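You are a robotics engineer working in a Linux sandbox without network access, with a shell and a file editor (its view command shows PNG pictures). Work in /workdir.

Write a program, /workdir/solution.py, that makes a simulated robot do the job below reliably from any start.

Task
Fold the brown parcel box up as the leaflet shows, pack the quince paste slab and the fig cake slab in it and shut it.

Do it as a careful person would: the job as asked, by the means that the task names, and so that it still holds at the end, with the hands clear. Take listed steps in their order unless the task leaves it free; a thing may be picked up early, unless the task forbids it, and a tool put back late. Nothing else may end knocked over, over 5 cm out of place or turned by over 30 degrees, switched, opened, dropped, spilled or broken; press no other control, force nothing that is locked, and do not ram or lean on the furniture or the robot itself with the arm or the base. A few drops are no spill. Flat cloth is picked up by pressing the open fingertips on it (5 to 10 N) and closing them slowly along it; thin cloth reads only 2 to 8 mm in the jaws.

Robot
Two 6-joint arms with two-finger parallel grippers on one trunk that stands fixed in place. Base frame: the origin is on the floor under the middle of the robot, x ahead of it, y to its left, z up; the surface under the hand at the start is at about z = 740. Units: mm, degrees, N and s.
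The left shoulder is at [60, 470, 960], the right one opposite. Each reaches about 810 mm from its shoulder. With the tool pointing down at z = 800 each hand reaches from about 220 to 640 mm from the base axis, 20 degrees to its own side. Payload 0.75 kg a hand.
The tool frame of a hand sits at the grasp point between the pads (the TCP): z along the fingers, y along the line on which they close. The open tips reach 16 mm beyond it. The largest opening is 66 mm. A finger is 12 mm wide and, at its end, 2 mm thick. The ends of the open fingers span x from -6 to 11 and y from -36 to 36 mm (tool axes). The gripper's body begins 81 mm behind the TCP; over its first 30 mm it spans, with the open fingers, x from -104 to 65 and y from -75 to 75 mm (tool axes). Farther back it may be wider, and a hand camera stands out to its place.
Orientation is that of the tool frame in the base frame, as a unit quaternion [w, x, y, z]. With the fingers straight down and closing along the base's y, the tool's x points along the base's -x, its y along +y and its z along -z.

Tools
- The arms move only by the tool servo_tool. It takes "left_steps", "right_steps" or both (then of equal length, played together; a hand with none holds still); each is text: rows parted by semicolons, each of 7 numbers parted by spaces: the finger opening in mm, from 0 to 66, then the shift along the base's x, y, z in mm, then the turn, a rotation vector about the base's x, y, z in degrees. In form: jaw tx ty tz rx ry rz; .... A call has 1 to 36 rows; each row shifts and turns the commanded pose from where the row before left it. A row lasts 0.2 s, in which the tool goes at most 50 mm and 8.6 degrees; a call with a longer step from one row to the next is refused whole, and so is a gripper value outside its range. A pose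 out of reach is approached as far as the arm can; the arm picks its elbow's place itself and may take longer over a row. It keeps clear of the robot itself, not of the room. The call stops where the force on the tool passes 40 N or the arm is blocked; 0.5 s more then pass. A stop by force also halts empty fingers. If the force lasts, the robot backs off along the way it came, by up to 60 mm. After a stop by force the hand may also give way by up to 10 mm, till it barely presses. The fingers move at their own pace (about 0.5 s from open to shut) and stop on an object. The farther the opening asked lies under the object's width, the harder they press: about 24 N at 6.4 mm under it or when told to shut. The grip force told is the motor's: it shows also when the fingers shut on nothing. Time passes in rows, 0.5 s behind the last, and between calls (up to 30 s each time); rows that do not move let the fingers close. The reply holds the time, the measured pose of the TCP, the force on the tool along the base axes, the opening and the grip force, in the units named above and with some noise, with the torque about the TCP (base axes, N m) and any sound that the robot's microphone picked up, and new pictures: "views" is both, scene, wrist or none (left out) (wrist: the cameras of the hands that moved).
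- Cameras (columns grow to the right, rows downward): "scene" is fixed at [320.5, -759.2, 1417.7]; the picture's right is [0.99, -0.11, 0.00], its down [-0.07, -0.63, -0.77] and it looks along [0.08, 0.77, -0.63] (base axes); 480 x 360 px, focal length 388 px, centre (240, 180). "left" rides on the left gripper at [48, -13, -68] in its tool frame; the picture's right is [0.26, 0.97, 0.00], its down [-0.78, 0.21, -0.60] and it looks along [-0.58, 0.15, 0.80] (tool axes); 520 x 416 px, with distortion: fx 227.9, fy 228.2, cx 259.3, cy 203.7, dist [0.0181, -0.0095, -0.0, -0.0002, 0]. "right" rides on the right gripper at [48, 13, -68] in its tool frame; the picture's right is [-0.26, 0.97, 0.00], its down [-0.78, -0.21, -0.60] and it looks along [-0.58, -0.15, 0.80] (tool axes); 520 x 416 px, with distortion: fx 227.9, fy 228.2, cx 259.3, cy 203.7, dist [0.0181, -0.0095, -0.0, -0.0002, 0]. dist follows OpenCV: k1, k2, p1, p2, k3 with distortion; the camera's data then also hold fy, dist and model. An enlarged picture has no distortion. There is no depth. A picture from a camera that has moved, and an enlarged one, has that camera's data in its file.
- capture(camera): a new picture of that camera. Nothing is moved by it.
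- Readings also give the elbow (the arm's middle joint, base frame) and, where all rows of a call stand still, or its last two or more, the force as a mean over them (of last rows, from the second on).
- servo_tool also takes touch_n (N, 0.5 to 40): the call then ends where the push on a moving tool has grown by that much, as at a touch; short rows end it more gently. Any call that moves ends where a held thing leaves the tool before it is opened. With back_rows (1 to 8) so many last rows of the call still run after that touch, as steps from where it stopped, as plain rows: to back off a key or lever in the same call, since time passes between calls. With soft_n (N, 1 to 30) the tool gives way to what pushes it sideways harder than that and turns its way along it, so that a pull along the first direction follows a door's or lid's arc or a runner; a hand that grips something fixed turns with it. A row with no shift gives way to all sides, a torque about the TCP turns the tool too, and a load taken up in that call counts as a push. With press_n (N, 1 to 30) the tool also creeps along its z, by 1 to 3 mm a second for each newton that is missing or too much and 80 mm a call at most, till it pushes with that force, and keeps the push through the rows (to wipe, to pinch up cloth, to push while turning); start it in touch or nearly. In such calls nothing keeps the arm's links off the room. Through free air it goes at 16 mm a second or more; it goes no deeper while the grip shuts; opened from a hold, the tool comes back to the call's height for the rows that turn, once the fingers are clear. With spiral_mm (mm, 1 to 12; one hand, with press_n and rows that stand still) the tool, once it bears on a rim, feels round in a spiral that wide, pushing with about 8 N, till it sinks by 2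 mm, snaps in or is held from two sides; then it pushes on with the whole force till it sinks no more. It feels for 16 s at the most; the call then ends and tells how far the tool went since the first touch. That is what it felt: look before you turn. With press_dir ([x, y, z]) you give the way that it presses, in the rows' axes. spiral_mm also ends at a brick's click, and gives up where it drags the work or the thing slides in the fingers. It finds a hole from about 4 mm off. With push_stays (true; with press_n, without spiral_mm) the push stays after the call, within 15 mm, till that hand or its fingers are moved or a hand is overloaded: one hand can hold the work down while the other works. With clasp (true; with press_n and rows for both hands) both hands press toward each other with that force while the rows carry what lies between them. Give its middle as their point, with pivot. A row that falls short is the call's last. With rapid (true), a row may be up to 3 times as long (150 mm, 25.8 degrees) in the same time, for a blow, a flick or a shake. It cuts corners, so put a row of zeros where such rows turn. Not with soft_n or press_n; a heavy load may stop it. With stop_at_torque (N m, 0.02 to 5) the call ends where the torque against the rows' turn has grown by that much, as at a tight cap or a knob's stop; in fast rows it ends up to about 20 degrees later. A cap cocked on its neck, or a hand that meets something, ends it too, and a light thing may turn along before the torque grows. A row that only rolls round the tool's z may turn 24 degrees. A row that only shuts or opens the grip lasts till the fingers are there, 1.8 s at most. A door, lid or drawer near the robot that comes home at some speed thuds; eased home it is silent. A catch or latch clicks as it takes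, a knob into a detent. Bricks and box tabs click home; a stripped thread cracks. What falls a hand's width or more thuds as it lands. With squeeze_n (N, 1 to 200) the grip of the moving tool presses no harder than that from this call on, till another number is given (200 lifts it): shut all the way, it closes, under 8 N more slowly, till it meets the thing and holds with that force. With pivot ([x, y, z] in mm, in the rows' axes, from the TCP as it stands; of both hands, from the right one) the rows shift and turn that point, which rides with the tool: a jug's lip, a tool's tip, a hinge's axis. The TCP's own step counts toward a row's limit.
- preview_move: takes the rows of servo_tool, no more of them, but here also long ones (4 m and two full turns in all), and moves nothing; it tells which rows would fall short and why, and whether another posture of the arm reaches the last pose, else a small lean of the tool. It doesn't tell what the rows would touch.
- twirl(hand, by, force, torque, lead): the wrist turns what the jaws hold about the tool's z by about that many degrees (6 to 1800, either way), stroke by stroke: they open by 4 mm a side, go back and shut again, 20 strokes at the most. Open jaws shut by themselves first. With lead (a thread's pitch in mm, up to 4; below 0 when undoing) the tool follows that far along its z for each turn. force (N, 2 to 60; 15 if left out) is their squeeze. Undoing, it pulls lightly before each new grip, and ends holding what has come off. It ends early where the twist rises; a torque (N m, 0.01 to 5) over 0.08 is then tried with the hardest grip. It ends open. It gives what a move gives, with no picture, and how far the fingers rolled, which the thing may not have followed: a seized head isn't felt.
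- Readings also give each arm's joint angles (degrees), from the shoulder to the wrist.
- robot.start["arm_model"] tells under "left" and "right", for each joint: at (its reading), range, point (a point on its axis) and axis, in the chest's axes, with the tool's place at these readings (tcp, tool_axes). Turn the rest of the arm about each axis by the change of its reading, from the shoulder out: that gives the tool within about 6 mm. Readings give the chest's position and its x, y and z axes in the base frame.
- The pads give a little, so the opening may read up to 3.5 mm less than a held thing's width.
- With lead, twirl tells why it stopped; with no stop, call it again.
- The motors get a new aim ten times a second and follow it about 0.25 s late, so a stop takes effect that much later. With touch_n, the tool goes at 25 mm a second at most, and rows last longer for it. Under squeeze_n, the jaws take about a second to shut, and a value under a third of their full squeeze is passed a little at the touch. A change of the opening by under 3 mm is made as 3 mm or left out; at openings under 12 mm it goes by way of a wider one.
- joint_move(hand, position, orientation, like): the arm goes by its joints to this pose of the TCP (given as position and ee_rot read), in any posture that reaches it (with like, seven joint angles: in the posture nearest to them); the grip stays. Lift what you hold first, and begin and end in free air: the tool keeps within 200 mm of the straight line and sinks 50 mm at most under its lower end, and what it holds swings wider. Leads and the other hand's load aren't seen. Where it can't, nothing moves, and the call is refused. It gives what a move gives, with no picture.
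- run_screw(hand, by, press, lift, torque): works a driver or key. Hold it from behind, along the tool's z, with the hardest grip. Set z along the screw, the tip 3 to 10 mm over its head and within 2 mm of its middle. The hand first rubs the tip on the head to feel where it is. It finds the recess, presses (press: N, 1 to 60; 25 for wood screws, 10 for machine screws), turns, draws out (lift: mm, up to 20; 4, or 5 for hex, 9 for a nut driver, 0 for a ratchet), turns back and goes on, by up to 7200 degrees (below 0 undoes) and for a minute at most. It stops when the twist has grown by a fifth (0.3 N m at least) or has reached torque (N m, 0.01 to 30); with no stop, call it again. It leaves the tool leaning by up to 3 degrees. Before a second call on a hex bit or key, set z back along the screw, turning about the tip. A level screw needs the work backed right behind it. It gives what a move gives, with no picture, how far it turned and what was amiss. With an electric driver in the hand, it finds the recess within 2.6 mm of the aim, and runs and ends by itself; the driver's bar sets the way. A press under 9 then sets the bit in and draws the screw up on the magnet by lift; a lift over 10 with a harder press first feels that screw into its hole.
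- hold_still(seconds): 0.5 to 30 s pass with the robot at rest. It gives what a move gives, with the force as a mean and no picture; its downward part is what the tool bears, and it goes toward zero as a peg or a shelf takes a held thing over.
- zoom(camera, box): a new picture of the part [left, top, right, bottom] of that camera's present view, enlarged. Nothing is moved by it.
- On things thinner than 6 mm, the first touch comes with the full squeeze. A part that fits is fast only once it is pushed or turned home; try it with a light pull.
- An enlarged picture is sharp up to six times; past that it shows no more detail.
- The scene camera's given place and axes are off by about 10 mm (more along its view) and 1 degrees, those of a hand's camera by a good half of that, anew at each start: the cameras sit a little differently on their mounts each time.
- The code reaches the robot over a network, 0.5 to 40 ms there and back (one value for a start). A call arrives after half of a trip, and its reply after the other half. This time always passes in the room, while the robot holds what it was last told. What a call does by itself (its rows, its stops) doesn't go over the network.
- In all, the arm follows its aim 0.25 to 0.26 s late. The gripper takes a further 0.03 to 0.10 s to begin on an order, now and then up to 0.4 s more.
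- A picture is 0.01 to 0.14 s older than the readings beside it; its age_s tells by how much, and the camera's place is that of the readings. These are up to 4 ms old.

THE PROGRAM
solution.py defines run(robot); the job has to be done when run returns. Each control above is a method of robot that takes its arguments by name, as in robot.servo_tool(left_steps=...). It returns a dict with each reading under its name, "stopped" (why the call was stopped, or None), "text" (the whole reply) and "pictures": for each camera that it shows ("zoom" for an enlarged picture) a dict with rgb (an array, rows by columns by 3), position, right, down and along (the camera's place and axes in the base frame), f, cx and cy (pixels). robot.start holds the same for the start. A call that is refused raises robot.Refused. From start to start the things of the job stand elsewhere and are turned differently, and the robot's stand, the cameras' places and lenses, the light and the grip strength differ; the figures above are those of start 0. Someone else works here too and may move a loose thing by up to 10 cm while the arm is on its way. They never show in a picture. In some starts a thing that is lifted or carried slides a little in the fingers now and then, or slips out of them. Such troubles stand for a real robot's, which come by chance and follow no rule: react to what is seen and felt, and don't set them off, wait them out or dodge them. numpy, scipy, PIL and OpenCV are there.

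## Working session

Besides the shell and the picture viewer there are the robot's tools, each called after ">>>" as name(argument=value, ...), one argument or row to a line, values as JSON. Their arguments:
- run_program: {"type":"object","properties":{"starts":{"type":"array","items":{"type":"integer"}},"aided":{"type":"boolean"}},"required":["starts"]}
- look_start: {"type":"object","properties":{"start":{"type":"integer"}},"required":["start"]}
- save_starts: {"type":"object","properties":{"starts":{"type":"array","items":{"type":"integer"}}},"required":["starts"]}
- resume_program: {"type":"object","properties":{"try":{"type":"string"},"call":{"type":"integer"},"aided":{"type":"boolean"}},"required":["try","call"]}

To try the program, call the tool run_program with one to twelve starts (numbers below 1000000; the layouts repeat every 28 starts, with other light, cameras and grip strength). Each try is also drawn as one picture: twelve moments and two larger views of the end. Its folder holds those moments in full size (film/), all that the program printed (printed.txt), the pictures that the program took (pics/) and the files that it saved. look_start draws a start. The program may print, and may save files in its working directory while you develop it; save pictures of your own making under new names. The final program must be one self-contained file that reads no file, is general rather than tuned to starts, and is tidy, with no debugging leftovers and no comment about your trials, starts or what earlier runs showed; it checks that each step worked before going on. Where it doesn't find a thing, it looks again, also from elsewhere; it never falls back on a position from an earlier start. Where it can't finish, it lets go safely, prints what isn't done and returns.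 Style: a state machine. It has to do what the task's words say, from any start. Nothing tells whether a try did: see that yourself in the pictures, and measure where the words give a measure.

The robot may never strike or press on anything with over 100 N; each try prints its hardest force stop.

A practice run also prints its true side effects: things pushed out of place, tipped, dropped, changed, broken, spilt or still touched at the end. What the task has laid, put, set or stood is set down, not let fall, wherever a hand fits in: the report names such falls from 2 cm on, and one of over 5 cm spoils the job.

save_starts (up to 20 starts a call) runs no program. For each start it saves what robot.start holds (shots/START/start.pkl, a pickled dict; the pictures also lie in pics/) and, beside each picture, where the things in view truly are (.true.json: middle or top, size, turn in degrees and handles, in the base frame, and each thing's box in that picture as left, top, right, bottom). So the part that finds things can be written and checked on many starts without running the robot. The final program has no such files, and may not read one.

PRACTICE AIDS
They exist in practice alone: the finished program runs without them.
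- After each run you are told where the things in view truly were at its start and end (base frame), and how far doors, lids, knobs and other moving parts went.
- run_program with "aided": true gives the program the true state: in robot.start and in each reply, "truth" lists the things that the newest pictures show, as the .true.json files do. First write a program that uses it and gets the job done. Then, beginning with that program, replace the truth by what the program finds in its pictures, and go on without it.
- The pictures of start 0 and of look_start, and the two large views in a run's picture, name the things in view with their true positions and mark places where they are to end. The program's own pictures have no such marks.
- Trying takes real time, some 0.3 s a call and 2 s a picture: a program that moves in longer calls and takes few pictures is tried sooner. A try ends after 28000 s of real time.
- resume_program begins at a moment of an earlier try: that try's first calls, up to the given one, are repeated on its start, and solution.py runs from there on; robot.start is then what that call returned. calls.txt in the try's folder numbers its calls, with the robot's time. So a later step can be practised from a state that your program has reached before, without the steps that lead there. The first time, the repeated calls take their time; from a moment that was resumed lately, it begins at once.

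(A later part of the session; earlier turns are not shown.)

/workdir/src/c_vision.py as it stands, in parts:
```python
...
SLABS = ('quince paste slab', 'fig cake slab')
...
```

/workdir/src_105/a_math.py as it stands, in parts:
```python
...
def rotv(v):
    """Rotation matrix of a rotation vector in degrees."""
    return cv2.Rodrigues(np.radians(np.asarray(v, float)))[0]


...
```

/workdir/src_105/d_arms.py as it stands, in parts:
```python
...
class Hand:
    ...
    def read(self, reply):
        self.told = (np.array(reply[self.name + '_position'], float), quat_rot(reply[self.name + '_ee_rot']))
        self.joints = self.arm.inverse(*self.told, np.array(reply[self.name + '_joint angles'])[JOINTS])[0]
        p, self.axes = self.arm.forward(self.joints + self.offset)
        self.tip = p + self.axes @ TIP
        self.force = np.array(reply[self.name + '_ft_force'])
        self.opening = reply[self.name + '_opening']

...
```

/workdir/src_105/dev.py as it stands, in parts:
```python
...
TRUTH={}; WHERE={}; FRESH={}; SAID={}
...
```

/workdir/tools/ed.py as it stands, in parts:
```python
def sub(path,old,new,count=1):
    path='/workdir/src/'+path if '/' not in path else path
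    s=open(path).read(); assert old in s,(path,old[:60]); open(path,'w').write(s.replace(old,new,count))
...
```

```bash
cd /workdir && cat src/d_arms.py src/b_box.py
```

```text
# ---------------------------------------------------------------- moving

JOINTS = [0, 1, 3, 4, 5, 6]
DEAD_BAND = np.array([0.18, 1.05, 0.47, 0.15, 0.25, 0.1])  # degrees that friction keeps each joint behind its aim
STIFFNESS = np.array([2200, 3200, 5000, 1200, 5000, 300.0])  # N mm for each degree off the aim


class Hitch(Exception):
    """A step could not be carried through."""


class Arm:
    """Kinematics of one arm from the robot's own model."""

    def __init__(self, model, chest):
        self.at = np.array(model['at'])[JOINTS]
        self.range = np.array(model['range'])[JOINTS]
        self.points = np.array(model['point'])[JOINTS] + chest
        self.axes = np.array([unit(model['axis'][i]) for i in JOINTS])
        self.tcp = np.array(model['tcp']) + chest
        self.tool = nearest_rotation(np.array(model['tool_axes']).T)

    def forward(self, q, jacobian=False):
        R, t, axes, points = np.eye(3), np.zeros(3), [], []
        for axis, point, turn in zip(self.axes, self.points, q - self.at):
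            axes.append(R @ axis)
            points.append(R @ point + t)
            Q = rotv(axis * turn)
            R, t = R @ Q, R @ (point - Q @ point) + t
        p, R = R @ self.tcp + t, R @ self.tool
        if not jacobian:
            return p, R
        return p, R, np.hstack([np.radians(np.cross(axes, p - np.array(points))), axes]).T

    def inverse(self, p, R, q):
        weight = np.array([1, 1, 1, 3, 3, 3.0])
        for _ in range(60):
            now, axes, J = self.forward(q, True)
            error = np.r_[p - now, log_rot(R @ axes.T)] * weight
            if np.linalg.norm(error) < 0.02:
                break
            J = J * weight[:, None]
            step = np.linalg.solve(J.T @ J + 0.01 * np.eye(6), J.T @ error)
            q = np.clip(q + step * min(1, 15 / np.abs(step).max()), self.range[:, 0], self.range[:, 1])
        return q, np.linalg.norm(error)


class Hand:
    """One hand. Poses are those of the point midway between the fingertips, corrected by the calibration:
    tip and axes are where it is, aim and R where it was last sent."""

    def __init__(self, name, start):
        self.name = name
        self.arm = Arm(start['arm_model'][name], np.array(start['chest position'], float))
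        self.offset, self.mount = np.zeros(6), np.zeros(6)
        self.lag = np.zeros(6)
        self.jaw = min(66, round(start[name + '_opening']))
        self.read(start)
        self.sync()

    def read(self, reply):
        self.told = (np.array(reply[self.name + '_position'], float), quat_rot(reply[self.name + '_ee_rot']))
        self.joints = self.arm.inverse(*self.told, np.array(reply[self.name + '_joint angles'])[JOINTS])[0]
        p, self.axes = self.arm.forward(self.joints + self.offset)
        self.tip = p + self.axes @ TIP
        self.force = np.array(reply[self.name + '_ft_force'])
        self.opening = reply[self.name + '_opening']

    @property
    def holds(self):
        return self.jaw == 0 and self.opening > 1

    def sync(self):
        """Take the place where the hand has come to rest as its aim."""
        self.q, self.aim, self.R = self.joints, self.tip, self.axes
        self.push = np.zeros(3)
        self.command = self.arm.forward(self.q + self.lag)

    def path(self, way, mm, deg):
        """Cut way points (tip, axes, jaw, push; None keeps the last) into steps of at most mm, deg and 3 N."""
        last, steps = (self.aim, self.R, self.jaw, self.push), []
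        for point in way:
            p, R, _, force = last
            last = q, Q, jaw, push = [old if new is None else new for old, new in zip(last, (*point, None, None, None))]
            turn = log_rot(Q @ R.T)
            n = int(np.ceil(max(1, np.linalg.norm(q - p) / mm, np.linalg.norm(turn) / deg, np.linalg.norm(push - force) / 3)))
            steps += [(p + (q - p) * i / n, rotv(turn * i / n) @ R, jaw, force + (push - force) * i / n)
                      for i in range(1, n + 1)]
        return steps

    def check_reach(self, steps):
        q = self.q + self.offset
        for tip, R, _, _ in steps:
            q, miss = self.arm.inverse(tip - R @ TIP, R, q)
        if miss > 30:
            raise Hitch(f'the {self.name} arm cannot reach {tip.round()}')

    def rows(self, steps):
        """Servo rows for the steps. Each joint is led by as much as it gives under the push that the fingertips are
        to exert, and by its dead band in the way that it last turned."""
        rows = []
        for tip, R, jaw, push in steps:
            q, miss = self.arm.inverse(tip - R @ TIP, R, self.q + self.offset)
            J = self.arm.forward(q, True)[2]
            lead = (np.degrees(J[:3].T @ push) + J[3:].T @ np.cross(R @ TIP, push)) / STIFFNESS
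            q = q - self.offset
            watch(self, q, miss, tip)  # DEV
            self.lag = np.clip(self.lag + (q - self.q) * DEAD_BAND / 0.08, -DEAD_BAND, DEAD_BAND)
            p, Q = self.arm.forward(q + lead + self.lag)
            shift, turn = p - self.command[0], log_rot(Q @ self.command[1].T)
            part = 1 / max(1, np.linalg.norm(shift) / 49, np.linalg.norm(turn) / 8.5)
            rows.append(' '.join(f'{value:.3f}' for value in (np.clip(jaw, 0, 66), *(part * shift), *(part * turn))))
            self.command = (self.command[0] + part * shift, rotv(part * turn) @ self.command[1])
            self.q, self.aim, self.R, self.jaw, self.push = q, tip, R, jaw, push
        return ';'.join(rows)

    def camera_pose(self, view, offset, mount):
        p, R = self.arm.forward(view.joints + offset)
        return R @ rotv(mount[3:]) @ view.in_tool[0], p + R @ (view.in_tool[1] + mount[:3])


class Rig:
    """Both hands and the cameras."""

    def __init__(self, robot):
        self.robot = robot
        self.reply = robot.start
        self.hands = {name: Hand(name, robot.start) for name in HANDS}
        self.gains = {camera: white_balance(picture['rgb']) for camera, picture in robot.start['pictures'].items()}
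        self.first_scene, self.scene_shift = robot.start['pictures']['scene'], np.zeros(6)

    def take(self, reply):
        self.reply = reply
        for hand in self.hands.values():
            hand.read(reply)

    def move(self, ways, mm=30, deg=6, free=False, **options):
        """Run way points for one or both hands. Card that slides out from between the fingers ends a call; the way
        is then taken up again. Any other stop is a hitch."""
        paths = {name: self.hands[name].path(way, mm, deg) for name, way in ways.items()}
        count = max(len(path) for path in paths.values())
        for name, path in paths.items():
            self.hands[name].check_reach(path)
            path += [path[-1]] * (count - len(path))
        done = 0
        while done < count:
            rows = {name + '_steps': self.hands[name].rows(path[done:done + 36]) for name, path in paths.items()}
            self.take(self.robot.servo_tool(**rows, **options))
            remark(self)  # DEV
            stop = self.reply['stopped']
            if not stop:
                done += 36
                continue
            self.take(self.robot.hold_still(seconds=0.5))
            for name, hand in self.hands.items():
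                if name not in paths and hand.push.any():
                    paths[name] = [(hand.aim, hand.R, hand.jaw, hand.push)] * count
                hand.lag = np.zeros(6)
                hand.sync()
            row = re.search(r'row (\d+)', stop)
            if 'left the tool' not in stop or not row:
                raise Hitch(stop)
            done += max(1, int(row.group(1)) - 1)
        if free:
            for name in ways:
                self.hands[name].sync()

    def view(self, camera, picture=None):
        """A view from that camera, placed by the calibration."""
        if picture is None:
            reply = self.robot.capture(camera=camera)
            note_truth(reply)  # DEV
            picture = reply['pictures'][camera]
        view = View(picture, camera, self.gains[camera])
        if camera in HANDS:
            p, R = self.hands[camera].told
            view.joints, view.in_tool = self.hands[camera].joints, (R.T @ view.R, R.T @ (view.p - p))
        return self.place(view)

    def place(self, view):
        if view.camera in HANDS:
            hand = self.hands[view.camera]
            view.R, view.p = hand.camera_pose(view, hand.offset, hand.mount)
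        else:
            view.R, view.p = rotv(self.scene_shift[3:]) @ view.told[0], view.told[1] + self.scene_shift[:3]
        return view

    def close_view(self, point, radius):
        """An enlarged view from the scene camera of the room round a point."""
        whole = self.view('scene', self.first_scene)
        size = np.array(whole.rgb.shape[1::-1])
        centre, depth = whole.project(point)
        half = np.minimum(radius * whole.f / depth * np.array([1, 0.75]), size / 2)
        centre = np.clip(centre, half, size - half)
        reply = self.robot.zoom(camera='scene', box=[int(value) for value in (*(centre - half), *(centre + half))])
        note_truth(reply)  # DEV
        return self.view('scene', reply['pictures']['zoom'])

    def calibrate(self, box, views):
        """Find joint offsets, camera mounts and the blank's place from views already matched to the blank.

        Returns the blank's place and the worst view's median misfit in pixels."""
        arm_sigma = [1, 0.5, 0.5, 2, 2, 2] + [6] * 3 + [0.5] * 3
        sigma = np.array([50, 50, 20] + arm_sigma * 2 + [12] * 3 + [1] * 3)

        def state(x):
            return {'x': box['x'] + x[0], 'y': box['y'] + x[1], 'yaw': box['yaw'] + x[2]}

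        def misfits(x):
            places, out = placed(state(x)), []
            for v in views:
                if v.camera in HANDS:
                    own = x[3 + 12 * HANDS.index(v.camera):]
                    pose = self.hands[v.camera].camera_pose(v, own[:6], own[6:12])
                else:
                    pose = rotv(x[30:33]) @ v.told[0], v.told[1] + x[27:30]
                out.append(v.misfit(places, v.matches, pose))
            return out

        x = np.zeros(len(sigma))
        for width in (8, 2, 0.8):
            x, _ = robust_step(lambda x: np.concatenate(misfits(x)), x, sigma, width)
        for i, hand in enumerate(self.hands.values()):
            hand.offset, hand.mount = x[3 + 12 * i:][:6], x[9 + 12 * i:][:6]
            hand.read(self.reply)
            hand.sync()
        self.scene_shift = x[27:33]
        return state(x), max(np.median(np.abs(m)) for m in misfits(x))


# ---------------------------------------------------------------- the box
# Box axes: origin under the middle of the floor panel, u toward the lid, v to the left, z up.
# A box state is a dict of x, y, yaw and the angle of each crease (0 is flat); that of the base is how far
# the box has tipped over backward.

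def mirrored(points):
    return list(points) + [(u, -v) for u, v in points[::-1]]


def cut_blank():
    """Panel name -> (parent, point on its crease, crease axis, outline on the flat blank)."""
    panels = {
        'base': (None, (56.5, 0), (0, 1), mirrored([(-56.5, 98.2), (56.5, 98.2)])),
        'front': ('base', (-56.5, 0), (0, 1),
                  mirrored([(-111, 3), (-114, 8), (-121.4, 10.8), (-121.4, 95), (-56.5, 95)])),
        'back': ('base', (56.5, 0), (0, -1), mirrored([(56.5, 95), (121.6, 95)])),
        'lid': ('back', (121.6, 0), (0, -1), mirrored([(121.6, 87.6), (231.6, 87.6)])),
        'flap': ('lid', (231.4, 0), (0, -1),
                 mirrored([(231.6, 82.5), (272.4, 82.4), (282.1, 79.7), (288.3, 72.1), (290.4, 61.7)])),
    }
    ear = [(59.6, 95), (59.8, 143.5), (63.3, 146.9), (103.8, 146.8), (117.6, 122.3), (119.3, 95)]
    outer = [(-57, 98.2), (-58.3, 102), (-58.3, 163.3), (58.3, 163.3), (58.3, 102), (57, 98.2)]
    top = [(-54, 163.3), (-53.7, 170.1), (53.7, 170.1), (54, 163.3)]
    half = [(-53.7, 170.1), (-50.9, 231.8), (-40.4, 231.8), (-39, 234.6), (-20.8, 234.6), (-19.4, 231.8)]
    inner = half + [(-u, v) for u, v in half[::-1]]
    wing = [(124.4, 87.6), (126.1, 98.2), (131.1, 109.1), (140.6, 120.6), (153.8, 131.8), (170.9, 142.6),
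            (205.4, 142.8), (224.9, 87.6)]
    for side, s in SIDE.items():
        for name, parent, crease, points in (
                ('outer', 'base', 98.2, outer), ('top', side + ' outer', 163.3, top),
                ('inner', side + ' top', 170.1, inner), ('front ear', 'front', 95, [(-u, v) for u, v in ear[::-1]]),
                ('back ear', 'back', 95, ear), ('wing', 'lid', 87.2, wing)):
            panels[f'{side} {name}'] = (parent, (0, s * crease), (s, 0), [(u, s * v) for u, v in points[::s]])
    return panels


PANELS = cut_blank()
NAMES = list(PANELS)
CARD = 3.0
FLAP_REST = 62  # the flap springs back to this angle after it has been bent


def placed(box):
    """Panel name -> (R, t), which carries a point of the flat blank to its place in the room."""
    out = {}
    for name, (parent, at, axis, _) in PANELS.items():
        R, t = out[parent] if parent else (rotv([0, 0, box['yaw']]), np.array([box['x'], box['y'], TABLE]))
        Q = rotv(np.array([*axis, 0.0]) * box.get(name, 0))
        pivot = np.array([*at, CARD / 2])
        out[name] = (R @ Q, t + R @ (pivot - Q @ pivot))
    return out


def edge_samples(step=5.0):
    rows = []
    for i, name in enumerate(NAMES):
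        points = np.array(PANELS[name][3], float)
        for a, b in zip(points, np.roll(points, -1, 0)):
            n = int(round(np.linalg.norm(b - a) / step))
            rows += [(i, *(a + (b - a) * (j + 0.5) / n), *unit(b - a)) for j in range(n)]
    rows = np.array(rows)
    return rows[:, 0].astype(int), rows[:, 1:3], rows[:, 3:5]


EDGE_PANEL, EDGE_AT, EDGE_DIR = edge_samples()


def to_room(places, panel, points):
    R = np.array([places[n][0] for n in NAMES])[panel]
    t = np.array([places[n][1] for n in NAMES])[panel]
    return np.einsum('nij,nj->ni', R, points) + t


def outline(places, name, z):
    points = np.array(PANELS[name][3], float)
    R, t = places[name]
    return np.c_[points, np.full(len(points), z)] @ R.T + t
```

```bash
cd /workdir && cat src/dev.py; cat tools/pics.py; ls runs/105_start29 | head -80; python3 tools/pics.py 105_start29 380 394
```

```text
import pickle, base64, sys
np.set_printoptions(precision=1,suppress=True,linewidth=220)
def log(*a):
    with open('log.txt','a') as f: print(*a,file=f)
STOP=None; MAXTRY=9
def begin(robot):
    return load_state(Job,robot,STATE) if STATE else new_job(robot)
def enter(job,state,tried):
    save_state(job,state.goal.replace(' ','_')); log(f'== #{job.rig.robot.n} t={job.rig.reply["t"]:.0f}',state.goal,tried[state.goal])
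    return state.goal==STOP or (tried[state.goal]>MAXTRY and 'way' not in state.goal and not(state.goal=='back wall creased' and tried[state.goal]<4))
TRUTH={}; WHERE={}; FRESH={}; SAID={}
RENAME={'front wall':'front','back wall':'back','tuck flap':'flap'}
def tname(n):
    n=n.replace('brown parcel box ','').replace('brown parcel ','').replace('lid wing','wing').replace('wall top','top').replace('outer wall','outer').replace('inner wall','inner')
    return RENAME.get(n,n)
def note_truth(reply):
    d={tname(t['name']):t for t in reply.get('truth',[])}; FRESH.update(d); TRUTH.update(d)
    for k in ('box',*SLABS):
        if k in d:
            c=np.array(d[k]['centre'])
            if k in WHERE and np.linalg.norm(c-WHERE[k])>15: log('   MOVED',k[:3],WHERE[k].astype(int),c.astype(int),d[k]['yaw'],d[k]['tilt'])
            WHERE[k]=c
def short(n): return ''.join(w[0] for w in n.split()) if ' ' in n else n
def truth_line():
    if 'box' not in TRUTH: return ''
    b=TRUTH['box']; s=f"T[{b['centre'][0]:.0f},{b['centre'][1]:.0f},{b['centre'][2]:.0f} y{b['yaw']+90:.0f} t{b['tilt']:.0f}] "+' '.join(f"{short(n)}={t['now']:.0f}" for n,t in sorted(FRESH.items()) if 'now' in t and abs(t['now']-SAID.get(n,0))>2)
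    SAID.update({n:t['now'] for n,t in FRESH.items() if 'now' in t and abs(t['now']-SAID.get(n,0))>2})
    FRESH.clear(); return s
def true_box():
    b=TRUTH['box']; return {'base':b['tilt'],'x':b['centre'][0],'y':b['centre'][1],'yaw':b['yaw']+90,**{n:t['now'] for n,t in TRUTH.items() if 'now' in t}}
WARNED={}; LOG=[]
def watch(hand,q,miss,tip):
    if miss>1: kind='REACH'
    elif np.abs(q-hand.q).max()>25 or abs(q[4])<11: kind='SINGULAR'
    else: return
    if not WARNED.get((kind,hand.name)): log(kind,hand.name,tip,round(miss,1),q.round(0))
    WARNED[kind,hand.name]=True
def remark(rig):
    WARNED.clear(); note_truth(rig.reply)
    known=('t','text','pictures','stopped','truth','arm_model','chest position','chest axes','stops so far')
    own=('position','ee_rot','ft_force','torque','opening','gripper_force','joint angles','elbow','still pressing with','mean force')
    extra=[f'{k}={v}' for k,v in rig.reply.items() if k not in known and k.split('_',1)[-1] not in own and not k.startswith('stop') and 'joints allow' not in k]
    if extra or rig.reply['stopped']: log(f'NOTE#{rig.robot.n}',(rig.reply['stopped'] or '')[:90],[e[:150] for e in extra])
def overlay(v,S,k=2):
    im=cv2.resize(v.rgb,None,fx=k,fy=k,interpolation=cv2.INTER_CUBIC); T=placed(S)
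    for n in NAMES:
        xy,z=v.project(outline(T,n,3))
        if z.min()>10: cv2.polylines(im,[np.round(((xy+.5)*k-.5)*8).astype(np.int32)],True,(0,255,0),1,cv2.LINE_AA,3)
    if hasattr(v,'matches'):
        for p in v.matches[2]: cv2.circle(im,tuple(np.round((p+.5)*k-.5).astype(int)),1,(255,0,255),-1)
    return im
class Counted:
    """Counts the robot calls, so that a saved state can be paired with a call number."""
    def __init__(s,robot,n=0): s._r=robot; s.n=n
    def __getattr__(s,k):
        a=getattr(s._r,k)
        if k in('start','Refused'): return a
        def f(*x,**kw):
            s.n+=1; return a(*x,**kw)
        return f
def save_state(job,tag):
    rig=job.rig; r,rep=rig.robot,rig.reply; rig.robot=None; rig.reply=None
    d={k:v for k,v in job.__dict__.items() if k not in('rig','hands','robot')}
    hands={n:{k:v for k,v in h.__dict__.items() if k!='arm'} for n,h in rig.hands.items()}
    arms={n:h.arm.__dict__ for n,h in rig.hands.items()}
    pickle.dump((d,hands,arms,{k:v for k,v in rig.__dict__.items() if k not in('hands','robot','reply')},dict(TRUTH),r.n),open(f'state_{r.n}_{tag}.pkl','wb'))
    rig.robot,rig.reply=r,rep
def load_state(cls,robot,blob):
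    d,hands,arms,rigd,T,n=pickle.loads(base64.b64decode(blob)); TRUTH.update(T)
    job=cls.__new__(cls); job.pressed=False; job.__dict__.update(d); rig=Rig.__new__(Rig); rig.__dict__.update(rigd); rig.robot=Counted(robot,n); rig.reply=robot.start; rig.hands={}
    for name in HANDS:
        h=Hand.__new__(Hand); h.push,h.lead=np.zeros(3),np.zeros(6); h.__dict__.update(hands[name]); h.arm=Arm.__new__(Arm); h.arm.__dict__.update(arms[name]); rig.hands[name]=h
    job.rig=rig; job.hands=rig.hands
    for h in rig.hands.values(): h.read(robot.start)
    return job

def snap(job,tag='',w=230,at=None):
    rig=job.rig
    if not hasattr(rig,'cam'):
        v=rig.view('scene'); rig.cam=(v.R,v.p,v.f,v.centre)
    R,p,f,c=rig.cam; l=((np.array([job.box['x']+20,job.box['y'],790.]) if at is None else at)-p)@R; u,v=c+f*l[:2]/l[2]; k=w*f/l[2]
    r=rig.robot.zoom(camera='scene',box=[int(max(0,u-k)),int(max(0,v-.75*k)),int(min(480,u+k)),int(min(360,v+.75*k))]); note_truth(r)
    log(f"#{rig.robot.n} {tag}",truth_line(),' '.join(f"{n[0]}:e{h.tip-h.aim}F{h.force.round(0)}" for n,h in job.hands.items() if np.abs(h.tip-h.aim).max()>0.01))
def peek(job,name,tag=''):
    job.rig.view(name); h=job.hands[name]; log(f'#{job.rig.robot.n}',tag,job.axes.T@(h.tip-h.aim),h.force.round(0),job.hands[OTHER[name]].force.round(0),h.opening,truth_line())
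def closeup(job,name,at,w=30,tag=''):
    rig=job.rig; v=rig.view(name); (u,w_),z=v.project(np.array(at)); k=w*v.f/z
    r=rig.robot.zoom(camera=name,box=[int(max(0,u-k)),int(max(0,w_-.8*k)),int(min(520,u+k)),int(min(416,w_+.8*k))]); note_truth(r)
    log(f'#{rig.robot.n} zoom',tag,truth_line())
def report(job,views,spread,count):
    T=true_box() if 'box' in TRUTH else {}; b=job.box
    def one(k):
        t=f'/{T[k]:.1f}' if k in T and (k in FRESH or k in('x','y','yaw')) else ''
        return f"{short(k)}={b[k]:.1f}{t}"+(f'~{spread[k]:.0f}' if spread[k]>1.5 else '')
    extra=' '.join(f"{short(n)}:{t['now']:.0f}" for n,t in sorted(FRESH.items()) if 'now' in t and abs(t['now'])>3 and n not in spread)
    log(f'  look#{job.rig.robot.n}',count,' '.join(one(k) for k in spread if k in('x','y','yaw') or abs(b[k]-SAID.get(k,0))>2.5 or (k in FRESH and abs(b[k]-T[k])>6)),extra); SAID.update({k:b[k] for k in spread}); FRESH.clear()
    ims=[cv2.resize(overlay(v,b),(800,640 if v.camera in HANDS else 600),interpolation=cv2.INTER_AREA) for v in views]
    cv2.imwrite(f'o{job.rig.robot.n:03d}.jpg',np.hstack([np.pad(i,((0,640-len(i)),(0,0),(0,0))) for i in ims])[...,::-1])
def new_job(robot):
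    note_truth(robot.start); return Job(Counted(robot))
def truth(job):
    job.rig.view('left'); job.rig.view('right'); job.rig.view('scene'); job.box=true_box(); job.box['x']+=2; log('  truth',truth_line())

"""pics.py RUNDIR first last -> sheet of the pictures taken by those calls"""
import sys,glob,re,json
sys.path.insert(0,'/workdir/tools'); from sheet import sheet
d='/workdir/runs/'+sys.argv[1]; a,b=int(sys.argv[2]),int(sys.argv[3])
calls=[int(l.split()[0]) for l in open(d+'/calls.txt') if re.match(r'\d+ ',l) and l.split()[-1] in('capture','zoom')]
fs=sorted(glob.glob(d+'/pics/*.png'),key=lambda f:int(f.split('/')[-1].split('_')[0]))
n=min(len(fs),len(calls)); m=list(zip(calls[-n:],fs[-n:])); sel=[(c,f) for c,f in m if a<=c<=b]
print([(c,f.split('/')[-1]) for c,f in sel]); w=int(sys.argv[4]) if len(sys.argv)>4 else 520
sheet([f for c,f in sel],'/workdir/v/a.png',min(len(sel),1560//w),w,int(w*.8))
calls.txt
film
film.png
log.txt
o016.jpg
o033.jpg
o050.jpg
o057.jpg
o076.jpg
o095.jpg
o109.jpg
o123.jpg
o129.jpg
o143.jpg
o156.jpg
o184.jpg
o193.jpg
o205.jpg
o216.jpg
o220.jpg
o226.jpg
o245.jpg
o254.jpg
o266.jpg
o287.jpg
o307.jpg
o327.jpg
o355.jpg
o362.jpg
o380.jpg
o394.jpg
o401.jpg
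o409.jpg
pics
printed.txt
solution.py
state_0_box_found.pkl
state_109_back_wall_creased.pkl
state_123_front_wall_creased.pkl
state_143_front_wall_up.pkl
state_156_front_ears_in.pkl
state_16_quince_paste_slab_out_of_the_way.pkl
state_184_left_side_locked.pkl
state_245_right_side_locked.pkl
state_287_quince_paste_slab_packed.pkl
state_307_fig_cake_slab_packed.pkl
state_327_wings_in.pkl
state_33_fig_cake_slab_out_of_the_way.pkl
state_355_flap_bent.pkl
state_380_lid_shut.pkl
state_394_lid_shut.pkl
state_401_lid_shut.pkl
state_409_lid_shut.pkl
state_50_left_back_ear_in.pkl
state_76_right_back_ear_in.pkl
state_95_back_wall_creased.pkl
[(380, '427_zoom.png'), (384, '431_zoom.png'), (386, '433_zoom.png'), (388, '435_zoom.png'), (392, '440_left.png'), (393, '441_right.png'), (394, '442_zoom.png')]
```

View /workdir/v/a.png

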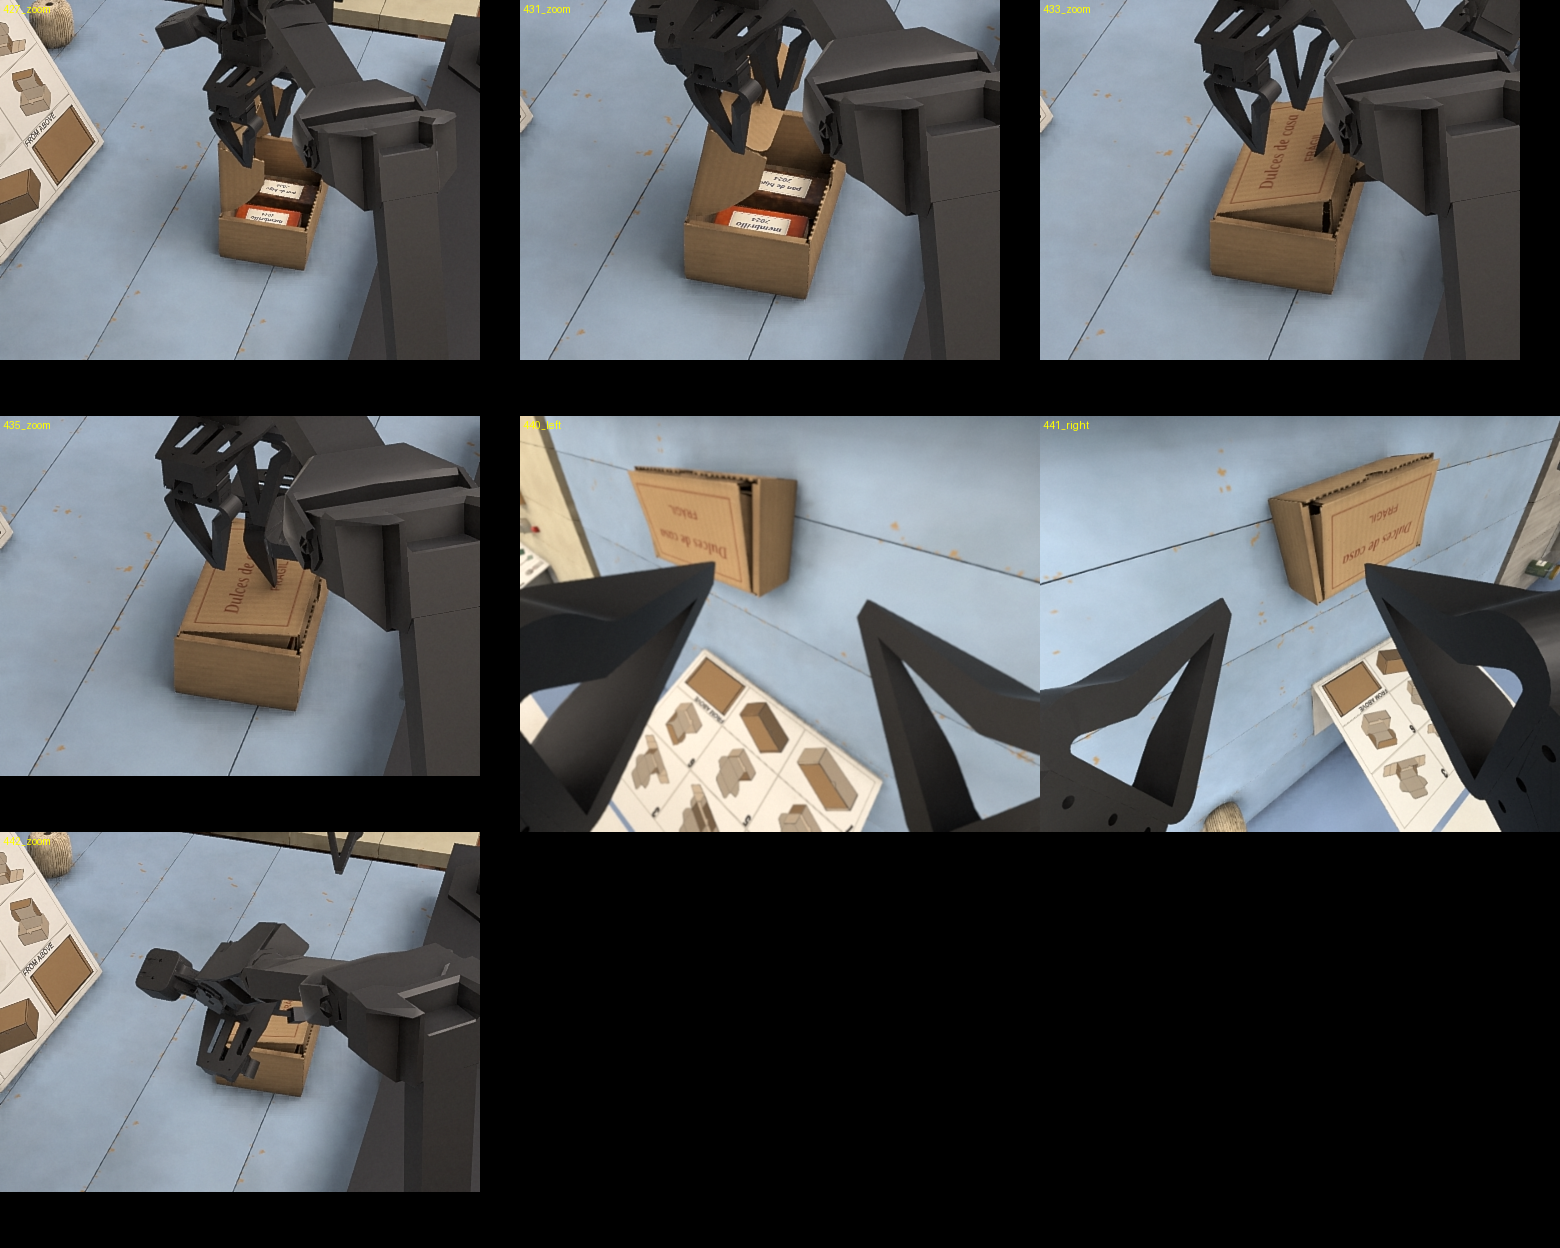

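View /workdir/runs/105_start29/o380.jpg

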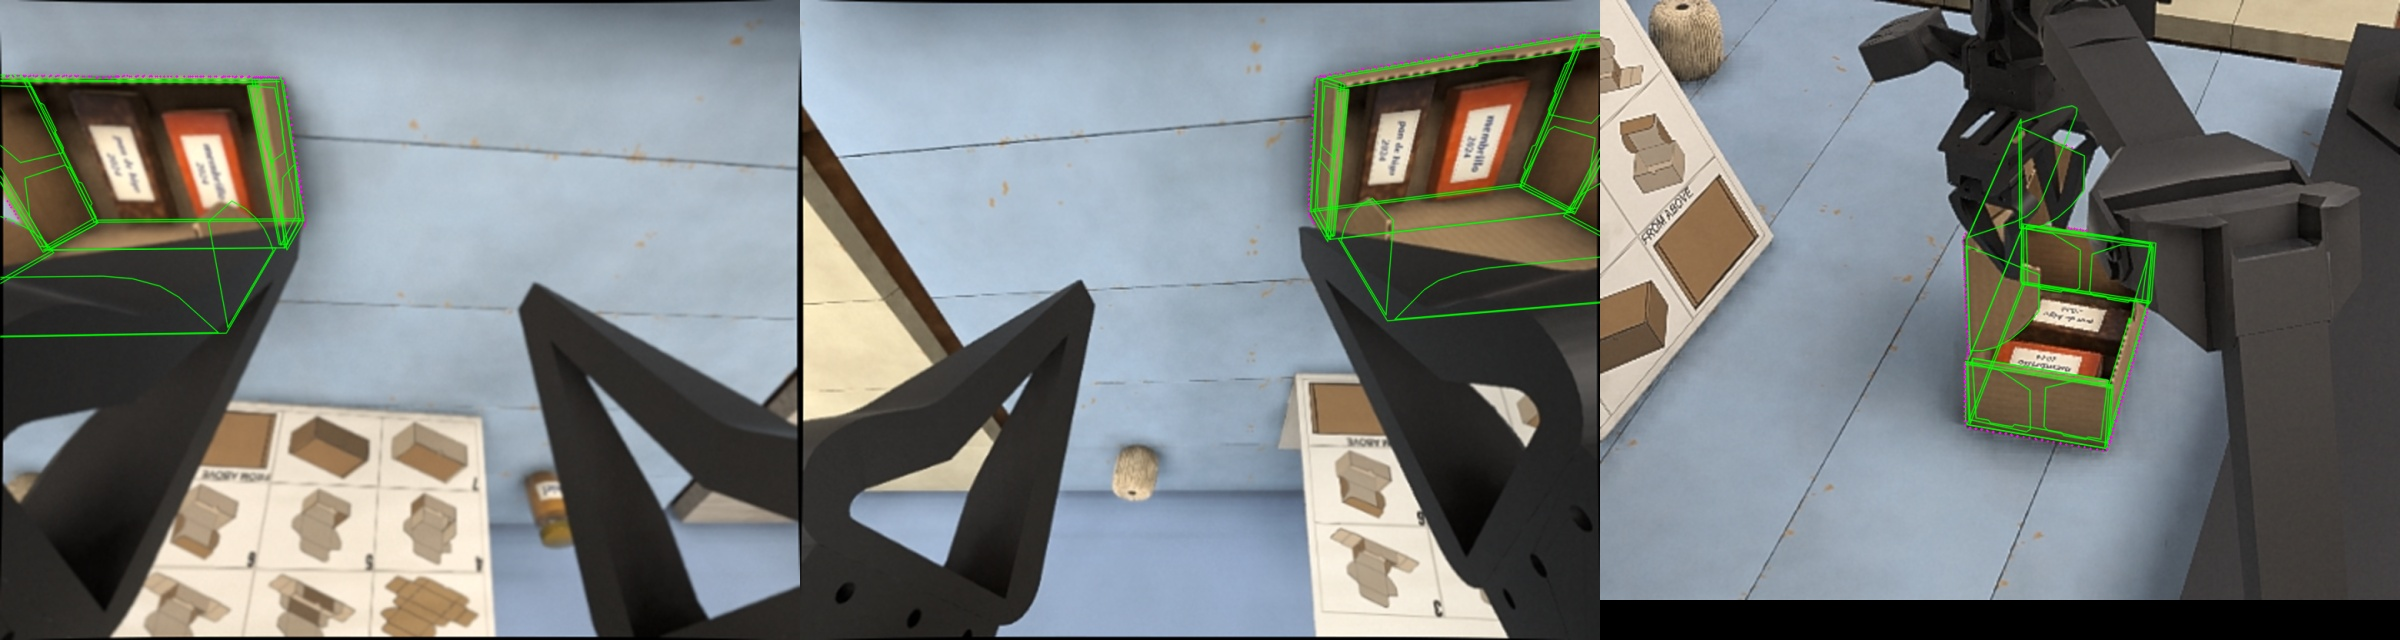

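```bash
cd /workdir && ls runs/105_start29/pics | tail -12; ls runs/105_start29/film | head; cat runs/105_start29/pics/442_zoom.json | head -c 600; echo; cat src/c_vision.py
```

```text
448_right.json
448_right.png
449_zoom.json
449_zoom.png
452_zoom.json
452_zoom.png
455_left.json
455_left.png
456_right.json
456_right.png
457_zoom.json
457_zoom.png
00_0s.png
01_17s.png
02_57s.png
03_85s.png
04_123s.png
05_157s.png
06_231s.png
07_288s.png
08_403s.png
09_505s.png
{"position": [70.1, 956.2, 1651.8], "right": [-0.9501, -0.3121, 0.0], "down": [-0.1984, 0.6039, -0.772], "along": [0.2409, -0.7334, -0.6356], "f": 1023.2, "cx": 206.9, "cy": 219.3, "age_s": 0.027}
# ---------------------------------------------------------------- seeing

TABLE_COLOUR = np.array([150, 168, 186], np.float32)


def white_balance(rgb):
    """Gains that give the table top, the bluest of the bright things in a picture, its usual colour."""
    pixels = cv2.blur(rgb, (3, 3))[::4, ::4].reshape(-1, 3).astype(np.float32)
    pixels = pixels[pixels.sum(1) > 0.6 * np.percentile(pixels.sum(1), 85)]
    warm = (pixels[:, 0] - pixels[:, 2]) / pixels.sum(1)
    return TABLE_COLOUR / np.median(pixels[warm < np.percentile(warm, 15) + 0.04], axis=0)


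class View:
    """One picture, freed of distortion, with the camera's pose (R, p) and simple colour maps."""

    def __init__(self, picture, camera, gains):
        self.camera = camera
        self.f = float(picture['f'])
        self.centre = np.array([picture['cx'], picture['cy']], float)
        self.rgb = picture['rgb']
        if picture.get('dist') is not None:
            K = np.array([[self.f, 0, self.centre[0]], [0, picture['fy'], self.centre[1]], [0, 0, 1]])
            square = K.copy()
            square[1, 1] = self.f
            self.rgb = cv2.undistort(self.rgb, K, np.asarray(picture['dist'], float), None, square)
        self.R = nearest_rotation(np.column_stack([picture['right'], picture['down'], picture['along']]))
        self.p = np.array(picture['position'], float)
        self.told = (self.R, self.p)
        self.colour = cv2.GaussianBlur(self.rgb * gains, (0, 0), 0.7)
        r, g, b = cv2.split(self.colour)
        total = r + g + b + 12
        self.warm, self.red, self.contrast = (r - b) / total, (r - g) / total, r - b
        bluish = total[(self.warm < -0.03) & (total > 0.5 * np.percentile(total, 85))]
        self.light = total / (np.median(bluish) if len(bluish) > 2000 else TABLE_COLOUR.sum())
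        self.card = ((self.warm > 0.07) & (self.light > 0.27) & (self.red < 0.75 * self.warm)).astype(np.float32)
        self.table = ((self.warm < -0.005) & (self.light > 0.47)).astype(np.float32)

    def project(self, points, pose=None):
        R, p = pose or (self.R, self.p)
        local = (points - p) @ R
        return self.centre - 0.5 + self.f * local[..., :2] / np.maximum(local[..., 2:], 5), local[..., 2]

    def on_level(self, xy, height):
        """Where the rays through these pixels meet a level plane at that height over the table."""
        rays = np.c_[(xy - self.centre + 0.5) / self.f, np.ones(len(xy))] @ self.R.T
        return (self.p + rays * (TABLE + height - self.p[2]) / np.minimum(rays[:, 2:], -1e-3))[:, :2]

    @staticmethod
    def sample(image, xy):
        xy = xy.astype(np.float32)
        return cv2.remap(image, xy[..., 0], xy[..., 1], cv2.INTER_LINEAR, borderMode=cv2.BORDER_CONSTANT)

    def paint(self, mask, polygon):
        depth = (polygon - self.p) @ self.R[:, 2] - 10
        kept = []
        for i in range(len(polygon)):
            j = (i + 1) % len(polygon)
            if depth[i] > 0:
                kept.append(polygon[i])
            if depth[i] * depth[j] < 0:
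                kept.append(polygon[i] + (polygon[j] - polygon[i]) * depth[i] / (depth[i] - depth[j]))
        if len(kept) > 2:
            cv2.fillPoly(mask, [np.round(self.project(np.array(kept))[0] * 8).astype(np.int32)], 1, shift=3)

    def silhouette(self, places):
        mask = np.zeros(self.warm.shape, np.uint8)
        for name in NAMES:
            for z in (0, CARD):
                self.paint(mask, outline(places, name, z))
        return mask.astype(np.float32)

    def match(self, places, reach):
        """Pair points on the model's silhouette with card-to-table steps up to reach pixels away."""
        def pixels(flat, z):
            return self.project(to_room(places, EDGE_PANEL, np.c_[flat, np.full(len(flat), z)]))

        (under, depth), (over, _), (ahead, _) = pixels(EDGE_AT, 0), pixels(EDGE_AT, CARD), pixels(EDGE_AT + EDGE_DIR, CARD)
        along = ahead - over
        length = np.maximum(np.linalg.norm(along, axis=1), 1e-6)
        normal = np.c_[along[:, 1], -along[:, 0]] / length[:, None]
        mask = self.silhouette(places)
        gap = 2.5 + np.abs(((over - under) * normal).sum(1))[:, None] / 2
        plus, minus = (self.sample(mask, ((under + over) / 2 + s * gap * normal)[None])[0] for s in (1, -1))
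        normal *= np.where(plus > minus, -1, 1)[:, None]
        upper = ((over - under) * normal).sum(1) > 0
        edge = np.where(upper[:, None], over, under)
        inside = ((edge > 3) & (edge < np.array(mask.shape[::-1]) - 4)).all(1)
        index = np.nonzero((np.minimum(plus, minus) < 0.1) & inside & (depth > 20) & (length * depth / self.f > 0.2))[0]
        if not len(index):
            return index, np.zeros((0, 3)), np.zeros((0, 2)), np.zeros((0, 2))
        k = np.arange(-reach - 3, reach + 4)
        line = edge[index, None] + k[None, :, None] * normal[index, None]
        card, table = self.sample(self.card, line) > 0.5, self.sample(self.table, line) > 0.5
        value = self.sample(self.contrast, line)
        clean = card[:, :-6] & card[:, 1:-5] & table[:, 5:-1] & table[:, 6:]
        score = np.where(clean, (value[:, 2:-4] - value[:, 4:-2]) / (1 + (k[3:-3] / reach) ** 2), 0)
        row, best = np.arange(len(index)), score.argmax(1)
        high, low = value[row, best + 1], value[row, best + 5]
        part = sum(np.clip((value[row, best + m] - low) / np.maximum(high - low, 1), 0, 1) for m in (2, 3, 4))
        found = edge[index] + (k[best + 3] - 1.5 + part)[:, None] * normal[index]
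        got = score[row, best] > 0
        index = index[got]
        return EDGE_PANEL[index], np.c_[EDGE_AT[index], CARD * upper[index]], found[got], normal[index]

    def misfit(self, places, matches, pose=None):
        panel, points, found, normal = matches
        return ((self.project(to_room(places, panel, points), pose)[0] - found) * normal).sum(1)


def robust_step(residual, x, sigma, width):
    """One Gauss-Newton step on pixel residuals, with a Cauchy loss and a zero-mean prior on x."""
    r = residual(x)
    J = np.column_stack([(residual(x + 0.02 * e) - r) / 0.02 for e in np.eye(len(x))])
    step = np.zeros(len(x))
    for scale in (3, 3, 1, 1, 1, 1):
        w = 0.25 / width ** 2 / (1 + ((r + J @ step) / (scale * width)) ** 2)
        A = J.T @ (J * w[:, None]) + np.diag(1 / sigma ** 2)
        step = -np.linalg.solve(A, J.T @ (w * r) + x / sigma ** 2)
    return x + step, np.sqrt(np.diag(np.linalg.inv(A)))


def fit_box(box, views, free, camera_sigmas, reaches):
    """Fit the values named in free (name -> prior spread) and each camera's pose to the silhouettes.

    Returns the new box state, the spread left on each value and the number of edge points that agree."""
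    keys = list(free)
    sigma = np.r_[[free[k] for k in keys], np.repeat(camera_sigmas, 3)]
    start = [(v.R, v.p) for v in views]

    def state(x):
        return {**box, **{k: box.get(k, 0) + d for k, d in zip(keys, x)}}

    def pose(x, i):
        d = x[len(keys) + 6 * i:][:6]
        return rotv(d[3:]) @ start[i][0], start[i][1] + d[:3]

    def residual(x):
        places = placed(state(x))
        return np.concatenate([v.misfit(places, v.matches, pose(x, i)) for i, v in enumerate(views)])

    x = np.zeros(len(sigma))
    for reach in reaches:
        places = placed(state(x))
        for v in views:
            v.matches = v.match(places, reach)
        x, spread = robust_step(residual, x, sigma, max(0.8, reach / 4))
        for i, v in enumerate(views):
            v.R, v.p = pose(x, i)
    return state(x), dict(zip(keys, spread)), int((np.abs(residual(x)) < 1.2).sum())


def overlap(box, views):
    """How much more card than table the views show inside the box's silhouette."""
    places = placed(box)
    return sum(float(np.vdot(v.silhouette(places), v.card - v.table)) for v in views)


def climb(box, views):
    """Move the box about until its silhouette covers the most card and the least table."""
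    best = overlap(box, views)
    for scale in (24, 8, 3):
        for _ in range(20):
            trials = [{**box, key: box[key] + scale * step} for key in ('x', 'y', 'yaw')
                      for step in ((0.3, -0.3) if key == 'yaw' else (1, -1))]
            scores = [overlap(trial, views) for trial in trials]
            if max(scores) <= best:
                break
            best, box = max(scores), trials[int(np.argmax(scores))]
    return box


def postures(box, crease, angle):
    """The ways the box can lie with a crease at that angle: with its back wall low, it may have tipped over onto that
    wall; with its lid low, the flap is inside."""
    box = {**box, crease: angle}
    if crease == 'back' and angle < 60:
        return [{**box, 'base': 0}, {**box, 'base': angle}]
    if crease == 'lid':
        return [{**box, 'flap': FLAP_REST if angle < 60 else 180 - angle}]
    return [box]


def track_box(box, views, moved):
    """The box's new state after the creases named in moved were worked, and how many edge points agree with it."""
    before = dict(box)
    for _ in range(2):
        for key in moved:
            last = before.get(key, 0)
            angles = (last, *np.arange(0 if key == 'lid' else max(0, last - 8), 95, 4))
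            trials = [trial for a in angles for trial in postures(box, key, a)]
            box = max(trials, key=lambda state: overlap(state, views) - 2 * abs(state[key] - last))
        tipped = np.linspace(0, box.get('back', 0), 7) if box.get('back', 0) < 60 else [0]
        box = max(({**box, 'base': a} for a in tipped), key=lambda state: overlap(state, views) - 30 * state['base'])
        box = climb(box, views)
    free = {'x': 5, 'y': 5, 'yaw': 2, **{key: 2 for key in NAMES if box.get(key, 0) > 3}, **{key: 8 for key in moved}}
    sigmas = [(0.7, 0.25) if view.camera in HANDS else (1.0, 0.05) for view in views]
    return fit_box(box, views, free, sigmas, (12, 8, 5, 4, 3))


CELL = 4.0
GRID_X, GRID_Y = np.arange(-100, 900, CELL), np.arange(-700, 700, CELL)


def from_above(view, image, height):
    """An image of the view laid on a level grid (rows along x, columns along y) at that height."""
    grid = np.stack(np.broadcast_arrays(GRID_X[:, None], GRID_Y[None, :], TABLE + height), -1)
    xy, depth = view.project(grid)
    return view.sample(image, xy) * (depth > 20)


def search_blank(views):
    """Coarse place of the flat blank: the best overlap of its shape with card-coloured parts of the table."""
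    evidence = sum(from_above(v, v.card - v.table, CARD) for v in views).astype(np.float32)
    half = 80
    best = (0, None)
    for yaw in range(-180, 180, 4):
        places = placed({'x': 0, 'y': 0, 'yaw': yaw})
        shape = np.zeros((2 * half + 1,) * 2, np.uint8)
        for name in NAMES:
            cv2.fillPoly(shape, [np.round(outline(places, name, 0)[:, 1::-1] / CELL + half).astype(np.int32)], 1)
        rim = cv2.dilate(shape, np.ones((15, 15), np.uint8))
        score = cv2.matchTemplate(evidence, 2 * shape.astype(np.float32) - rim, cv2.TM_CCORR)
        i, j = np.unravel_index(score.argmax(), score.shape)
        if score[i, j] > max(best[0], 0.25 * shape.sum()):
            best = (score[i, j], {'x': GRID_X[i + half], 'y': GRID_Y[j + half], 'yaw': float(yaw)})
    return best[1]


SLABS = ('quince paste slab', 'fig cake slab')
SLAB_TOP = 21
REACH = 700  # nothing farther ahead than this can be picked up
ROUND_LABEL = np.array([(s * u, t * v, 0) for u, v in ((36, 4), (36, 14), (20, 19), (7, 19)) for s in (1, -1) for t in (1, -1)])


def pale_patches(view):
    """Outlines of patches that are paler than what lies round them; the first measure tells cream from glare."""
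    red, green, blue = cv2.split(view.colour)
    for pale in (3 * green - red - blue, blue):
        palest = cv2.dilate(pale, np.ones((31, 31)))
        for share in (0.8, 0.5, 0.7, 0.6):
            contours, _ = cv2.findContours((pale > share * palest).astype(np.uint8), cv2.RETR_LIST, cv2.CHAIN_APPROX_NONE)
            yield from (contour[:, 0] for contour in contours if cv2.contourArea(contour, True) < -30)


def find_slabs(view, lift=0):
    """Slab name -> (x, y, yaw) of slabs that far over the table, found by the label on an orange or dark brown top."""
    found, (red, _, blue) = {}, cv2.split(view.colour)
    for patch in pale_patches(view):
        points = view.on_level(patch, SLAB_TOP + lift).astype(np.float32)
        (x, y), (long, wide), yaw = cv2.minAreaRect(points)
        if long < wide:
            long, wide, yaw = wide, long, yaw + 90
        if x > REACH or not (51 < long < 65 and 26 < wide < 37 and cv2.contourArea(cv2.convexHull(points)) > 0.9 * long * wide):
            continue
        on, beside = (view.project(marks @ rotv([0, 0, yaw]).T + [x, y, TABLE + SLAB_TOP + lift])[0][None]
                      for marks in (0.68 * ROUND_LABEL, ROUND_LABEL))
        reds, blues = (view.sample(image, beside) / np.median(view.sample(image, on)) for image in (red, blue))
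        if reds.min() > 0 and np.median(blues) < 0.5 and np.median(reds - blues) > 0.03:
            found[SLABS[int(np.median(reds - blues) < 0.35)]] = np.array([x, y, yaw])
    return found
```

```bash
cd /workdir && cat tools/ed.py tools/build.py && python3 - <<'E'
exec(open('tools/ed.py').read())
sub('src/dev.py',"""    FRESH.clear(); return s
""","""    s+=inside(); FRESH.clear(); return s
def inside():
    b=TRUTH['box']; s=''
    for k in SLABS:
        if k in FRESH and 'box' in FRESH:
            u,v,z=rotv([0,0,b['yaw']+90]).T@(np.array(FRESH[k]['centre'])-b['centre'])
            if abs(u)<60 and abs(v)<90: s+=f" {k[0]}({u:.1f},{v:.0f},{(FRESH[k]['yaw']-b['yaw'])%180-90:.0f})"
    return s
""")
sub('src/dev.py',""">6)),extra); SAID""",""">6)),extra,inside()); SAID""")
E
python3 tools/build.py runs/105_start29/state_327_wings_in.pkl MAXTRY=1
```

```text
def sub(path,old,new,count=1):
    path='/workdir/src/'+path if '/' not in path else path
    s=open(path).read(); assert old in s,(path,old[:60]); open(path,'w').write(s.replace(old,new,count))
def between(path,a,b,new):
    path='/workdir/src/'+path if '/' not in path else path
    s=open(path).read(); i=s.index(a); j=s.index(b,i+1) if b else len(s); open(path,'w').write(s[:i]+new+s[j:])
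"""build.py [exp.py] [state.pkl]  -> solution.py (dev);  build.py final -> tidy solution.py"""
import sys,glob,base64
parts=sorted(glob.glob('/workdir/src/[a-y]_*.py'))
src=''.join(open(p).read() for p in parts); args=sys.argv[1:]
if args==['final']:
    src=''.join(l for l in src.splitlines(True) if not l.rstrip().endswith('# DEV'))
else:
    src=src.replace('    job = Job(robot)\n','    job = begin(robot)\n')+open('/workdir/src/dev.py').read()
    st=[a for a in args if a.endswith('.pkl')]
    src+='\nSTATE=%r\n'%(base64.b64encode(open(st[0],'rb').read()).decode() if st else None)
    for a in args:
        if a.endswith('.py'): src+=open(a).read()+'\n'
        elif '=' in a: src+=a+'\n'
open('/workdir/solution.py','w').write(src); compile(src,'solution.py','exec')
```

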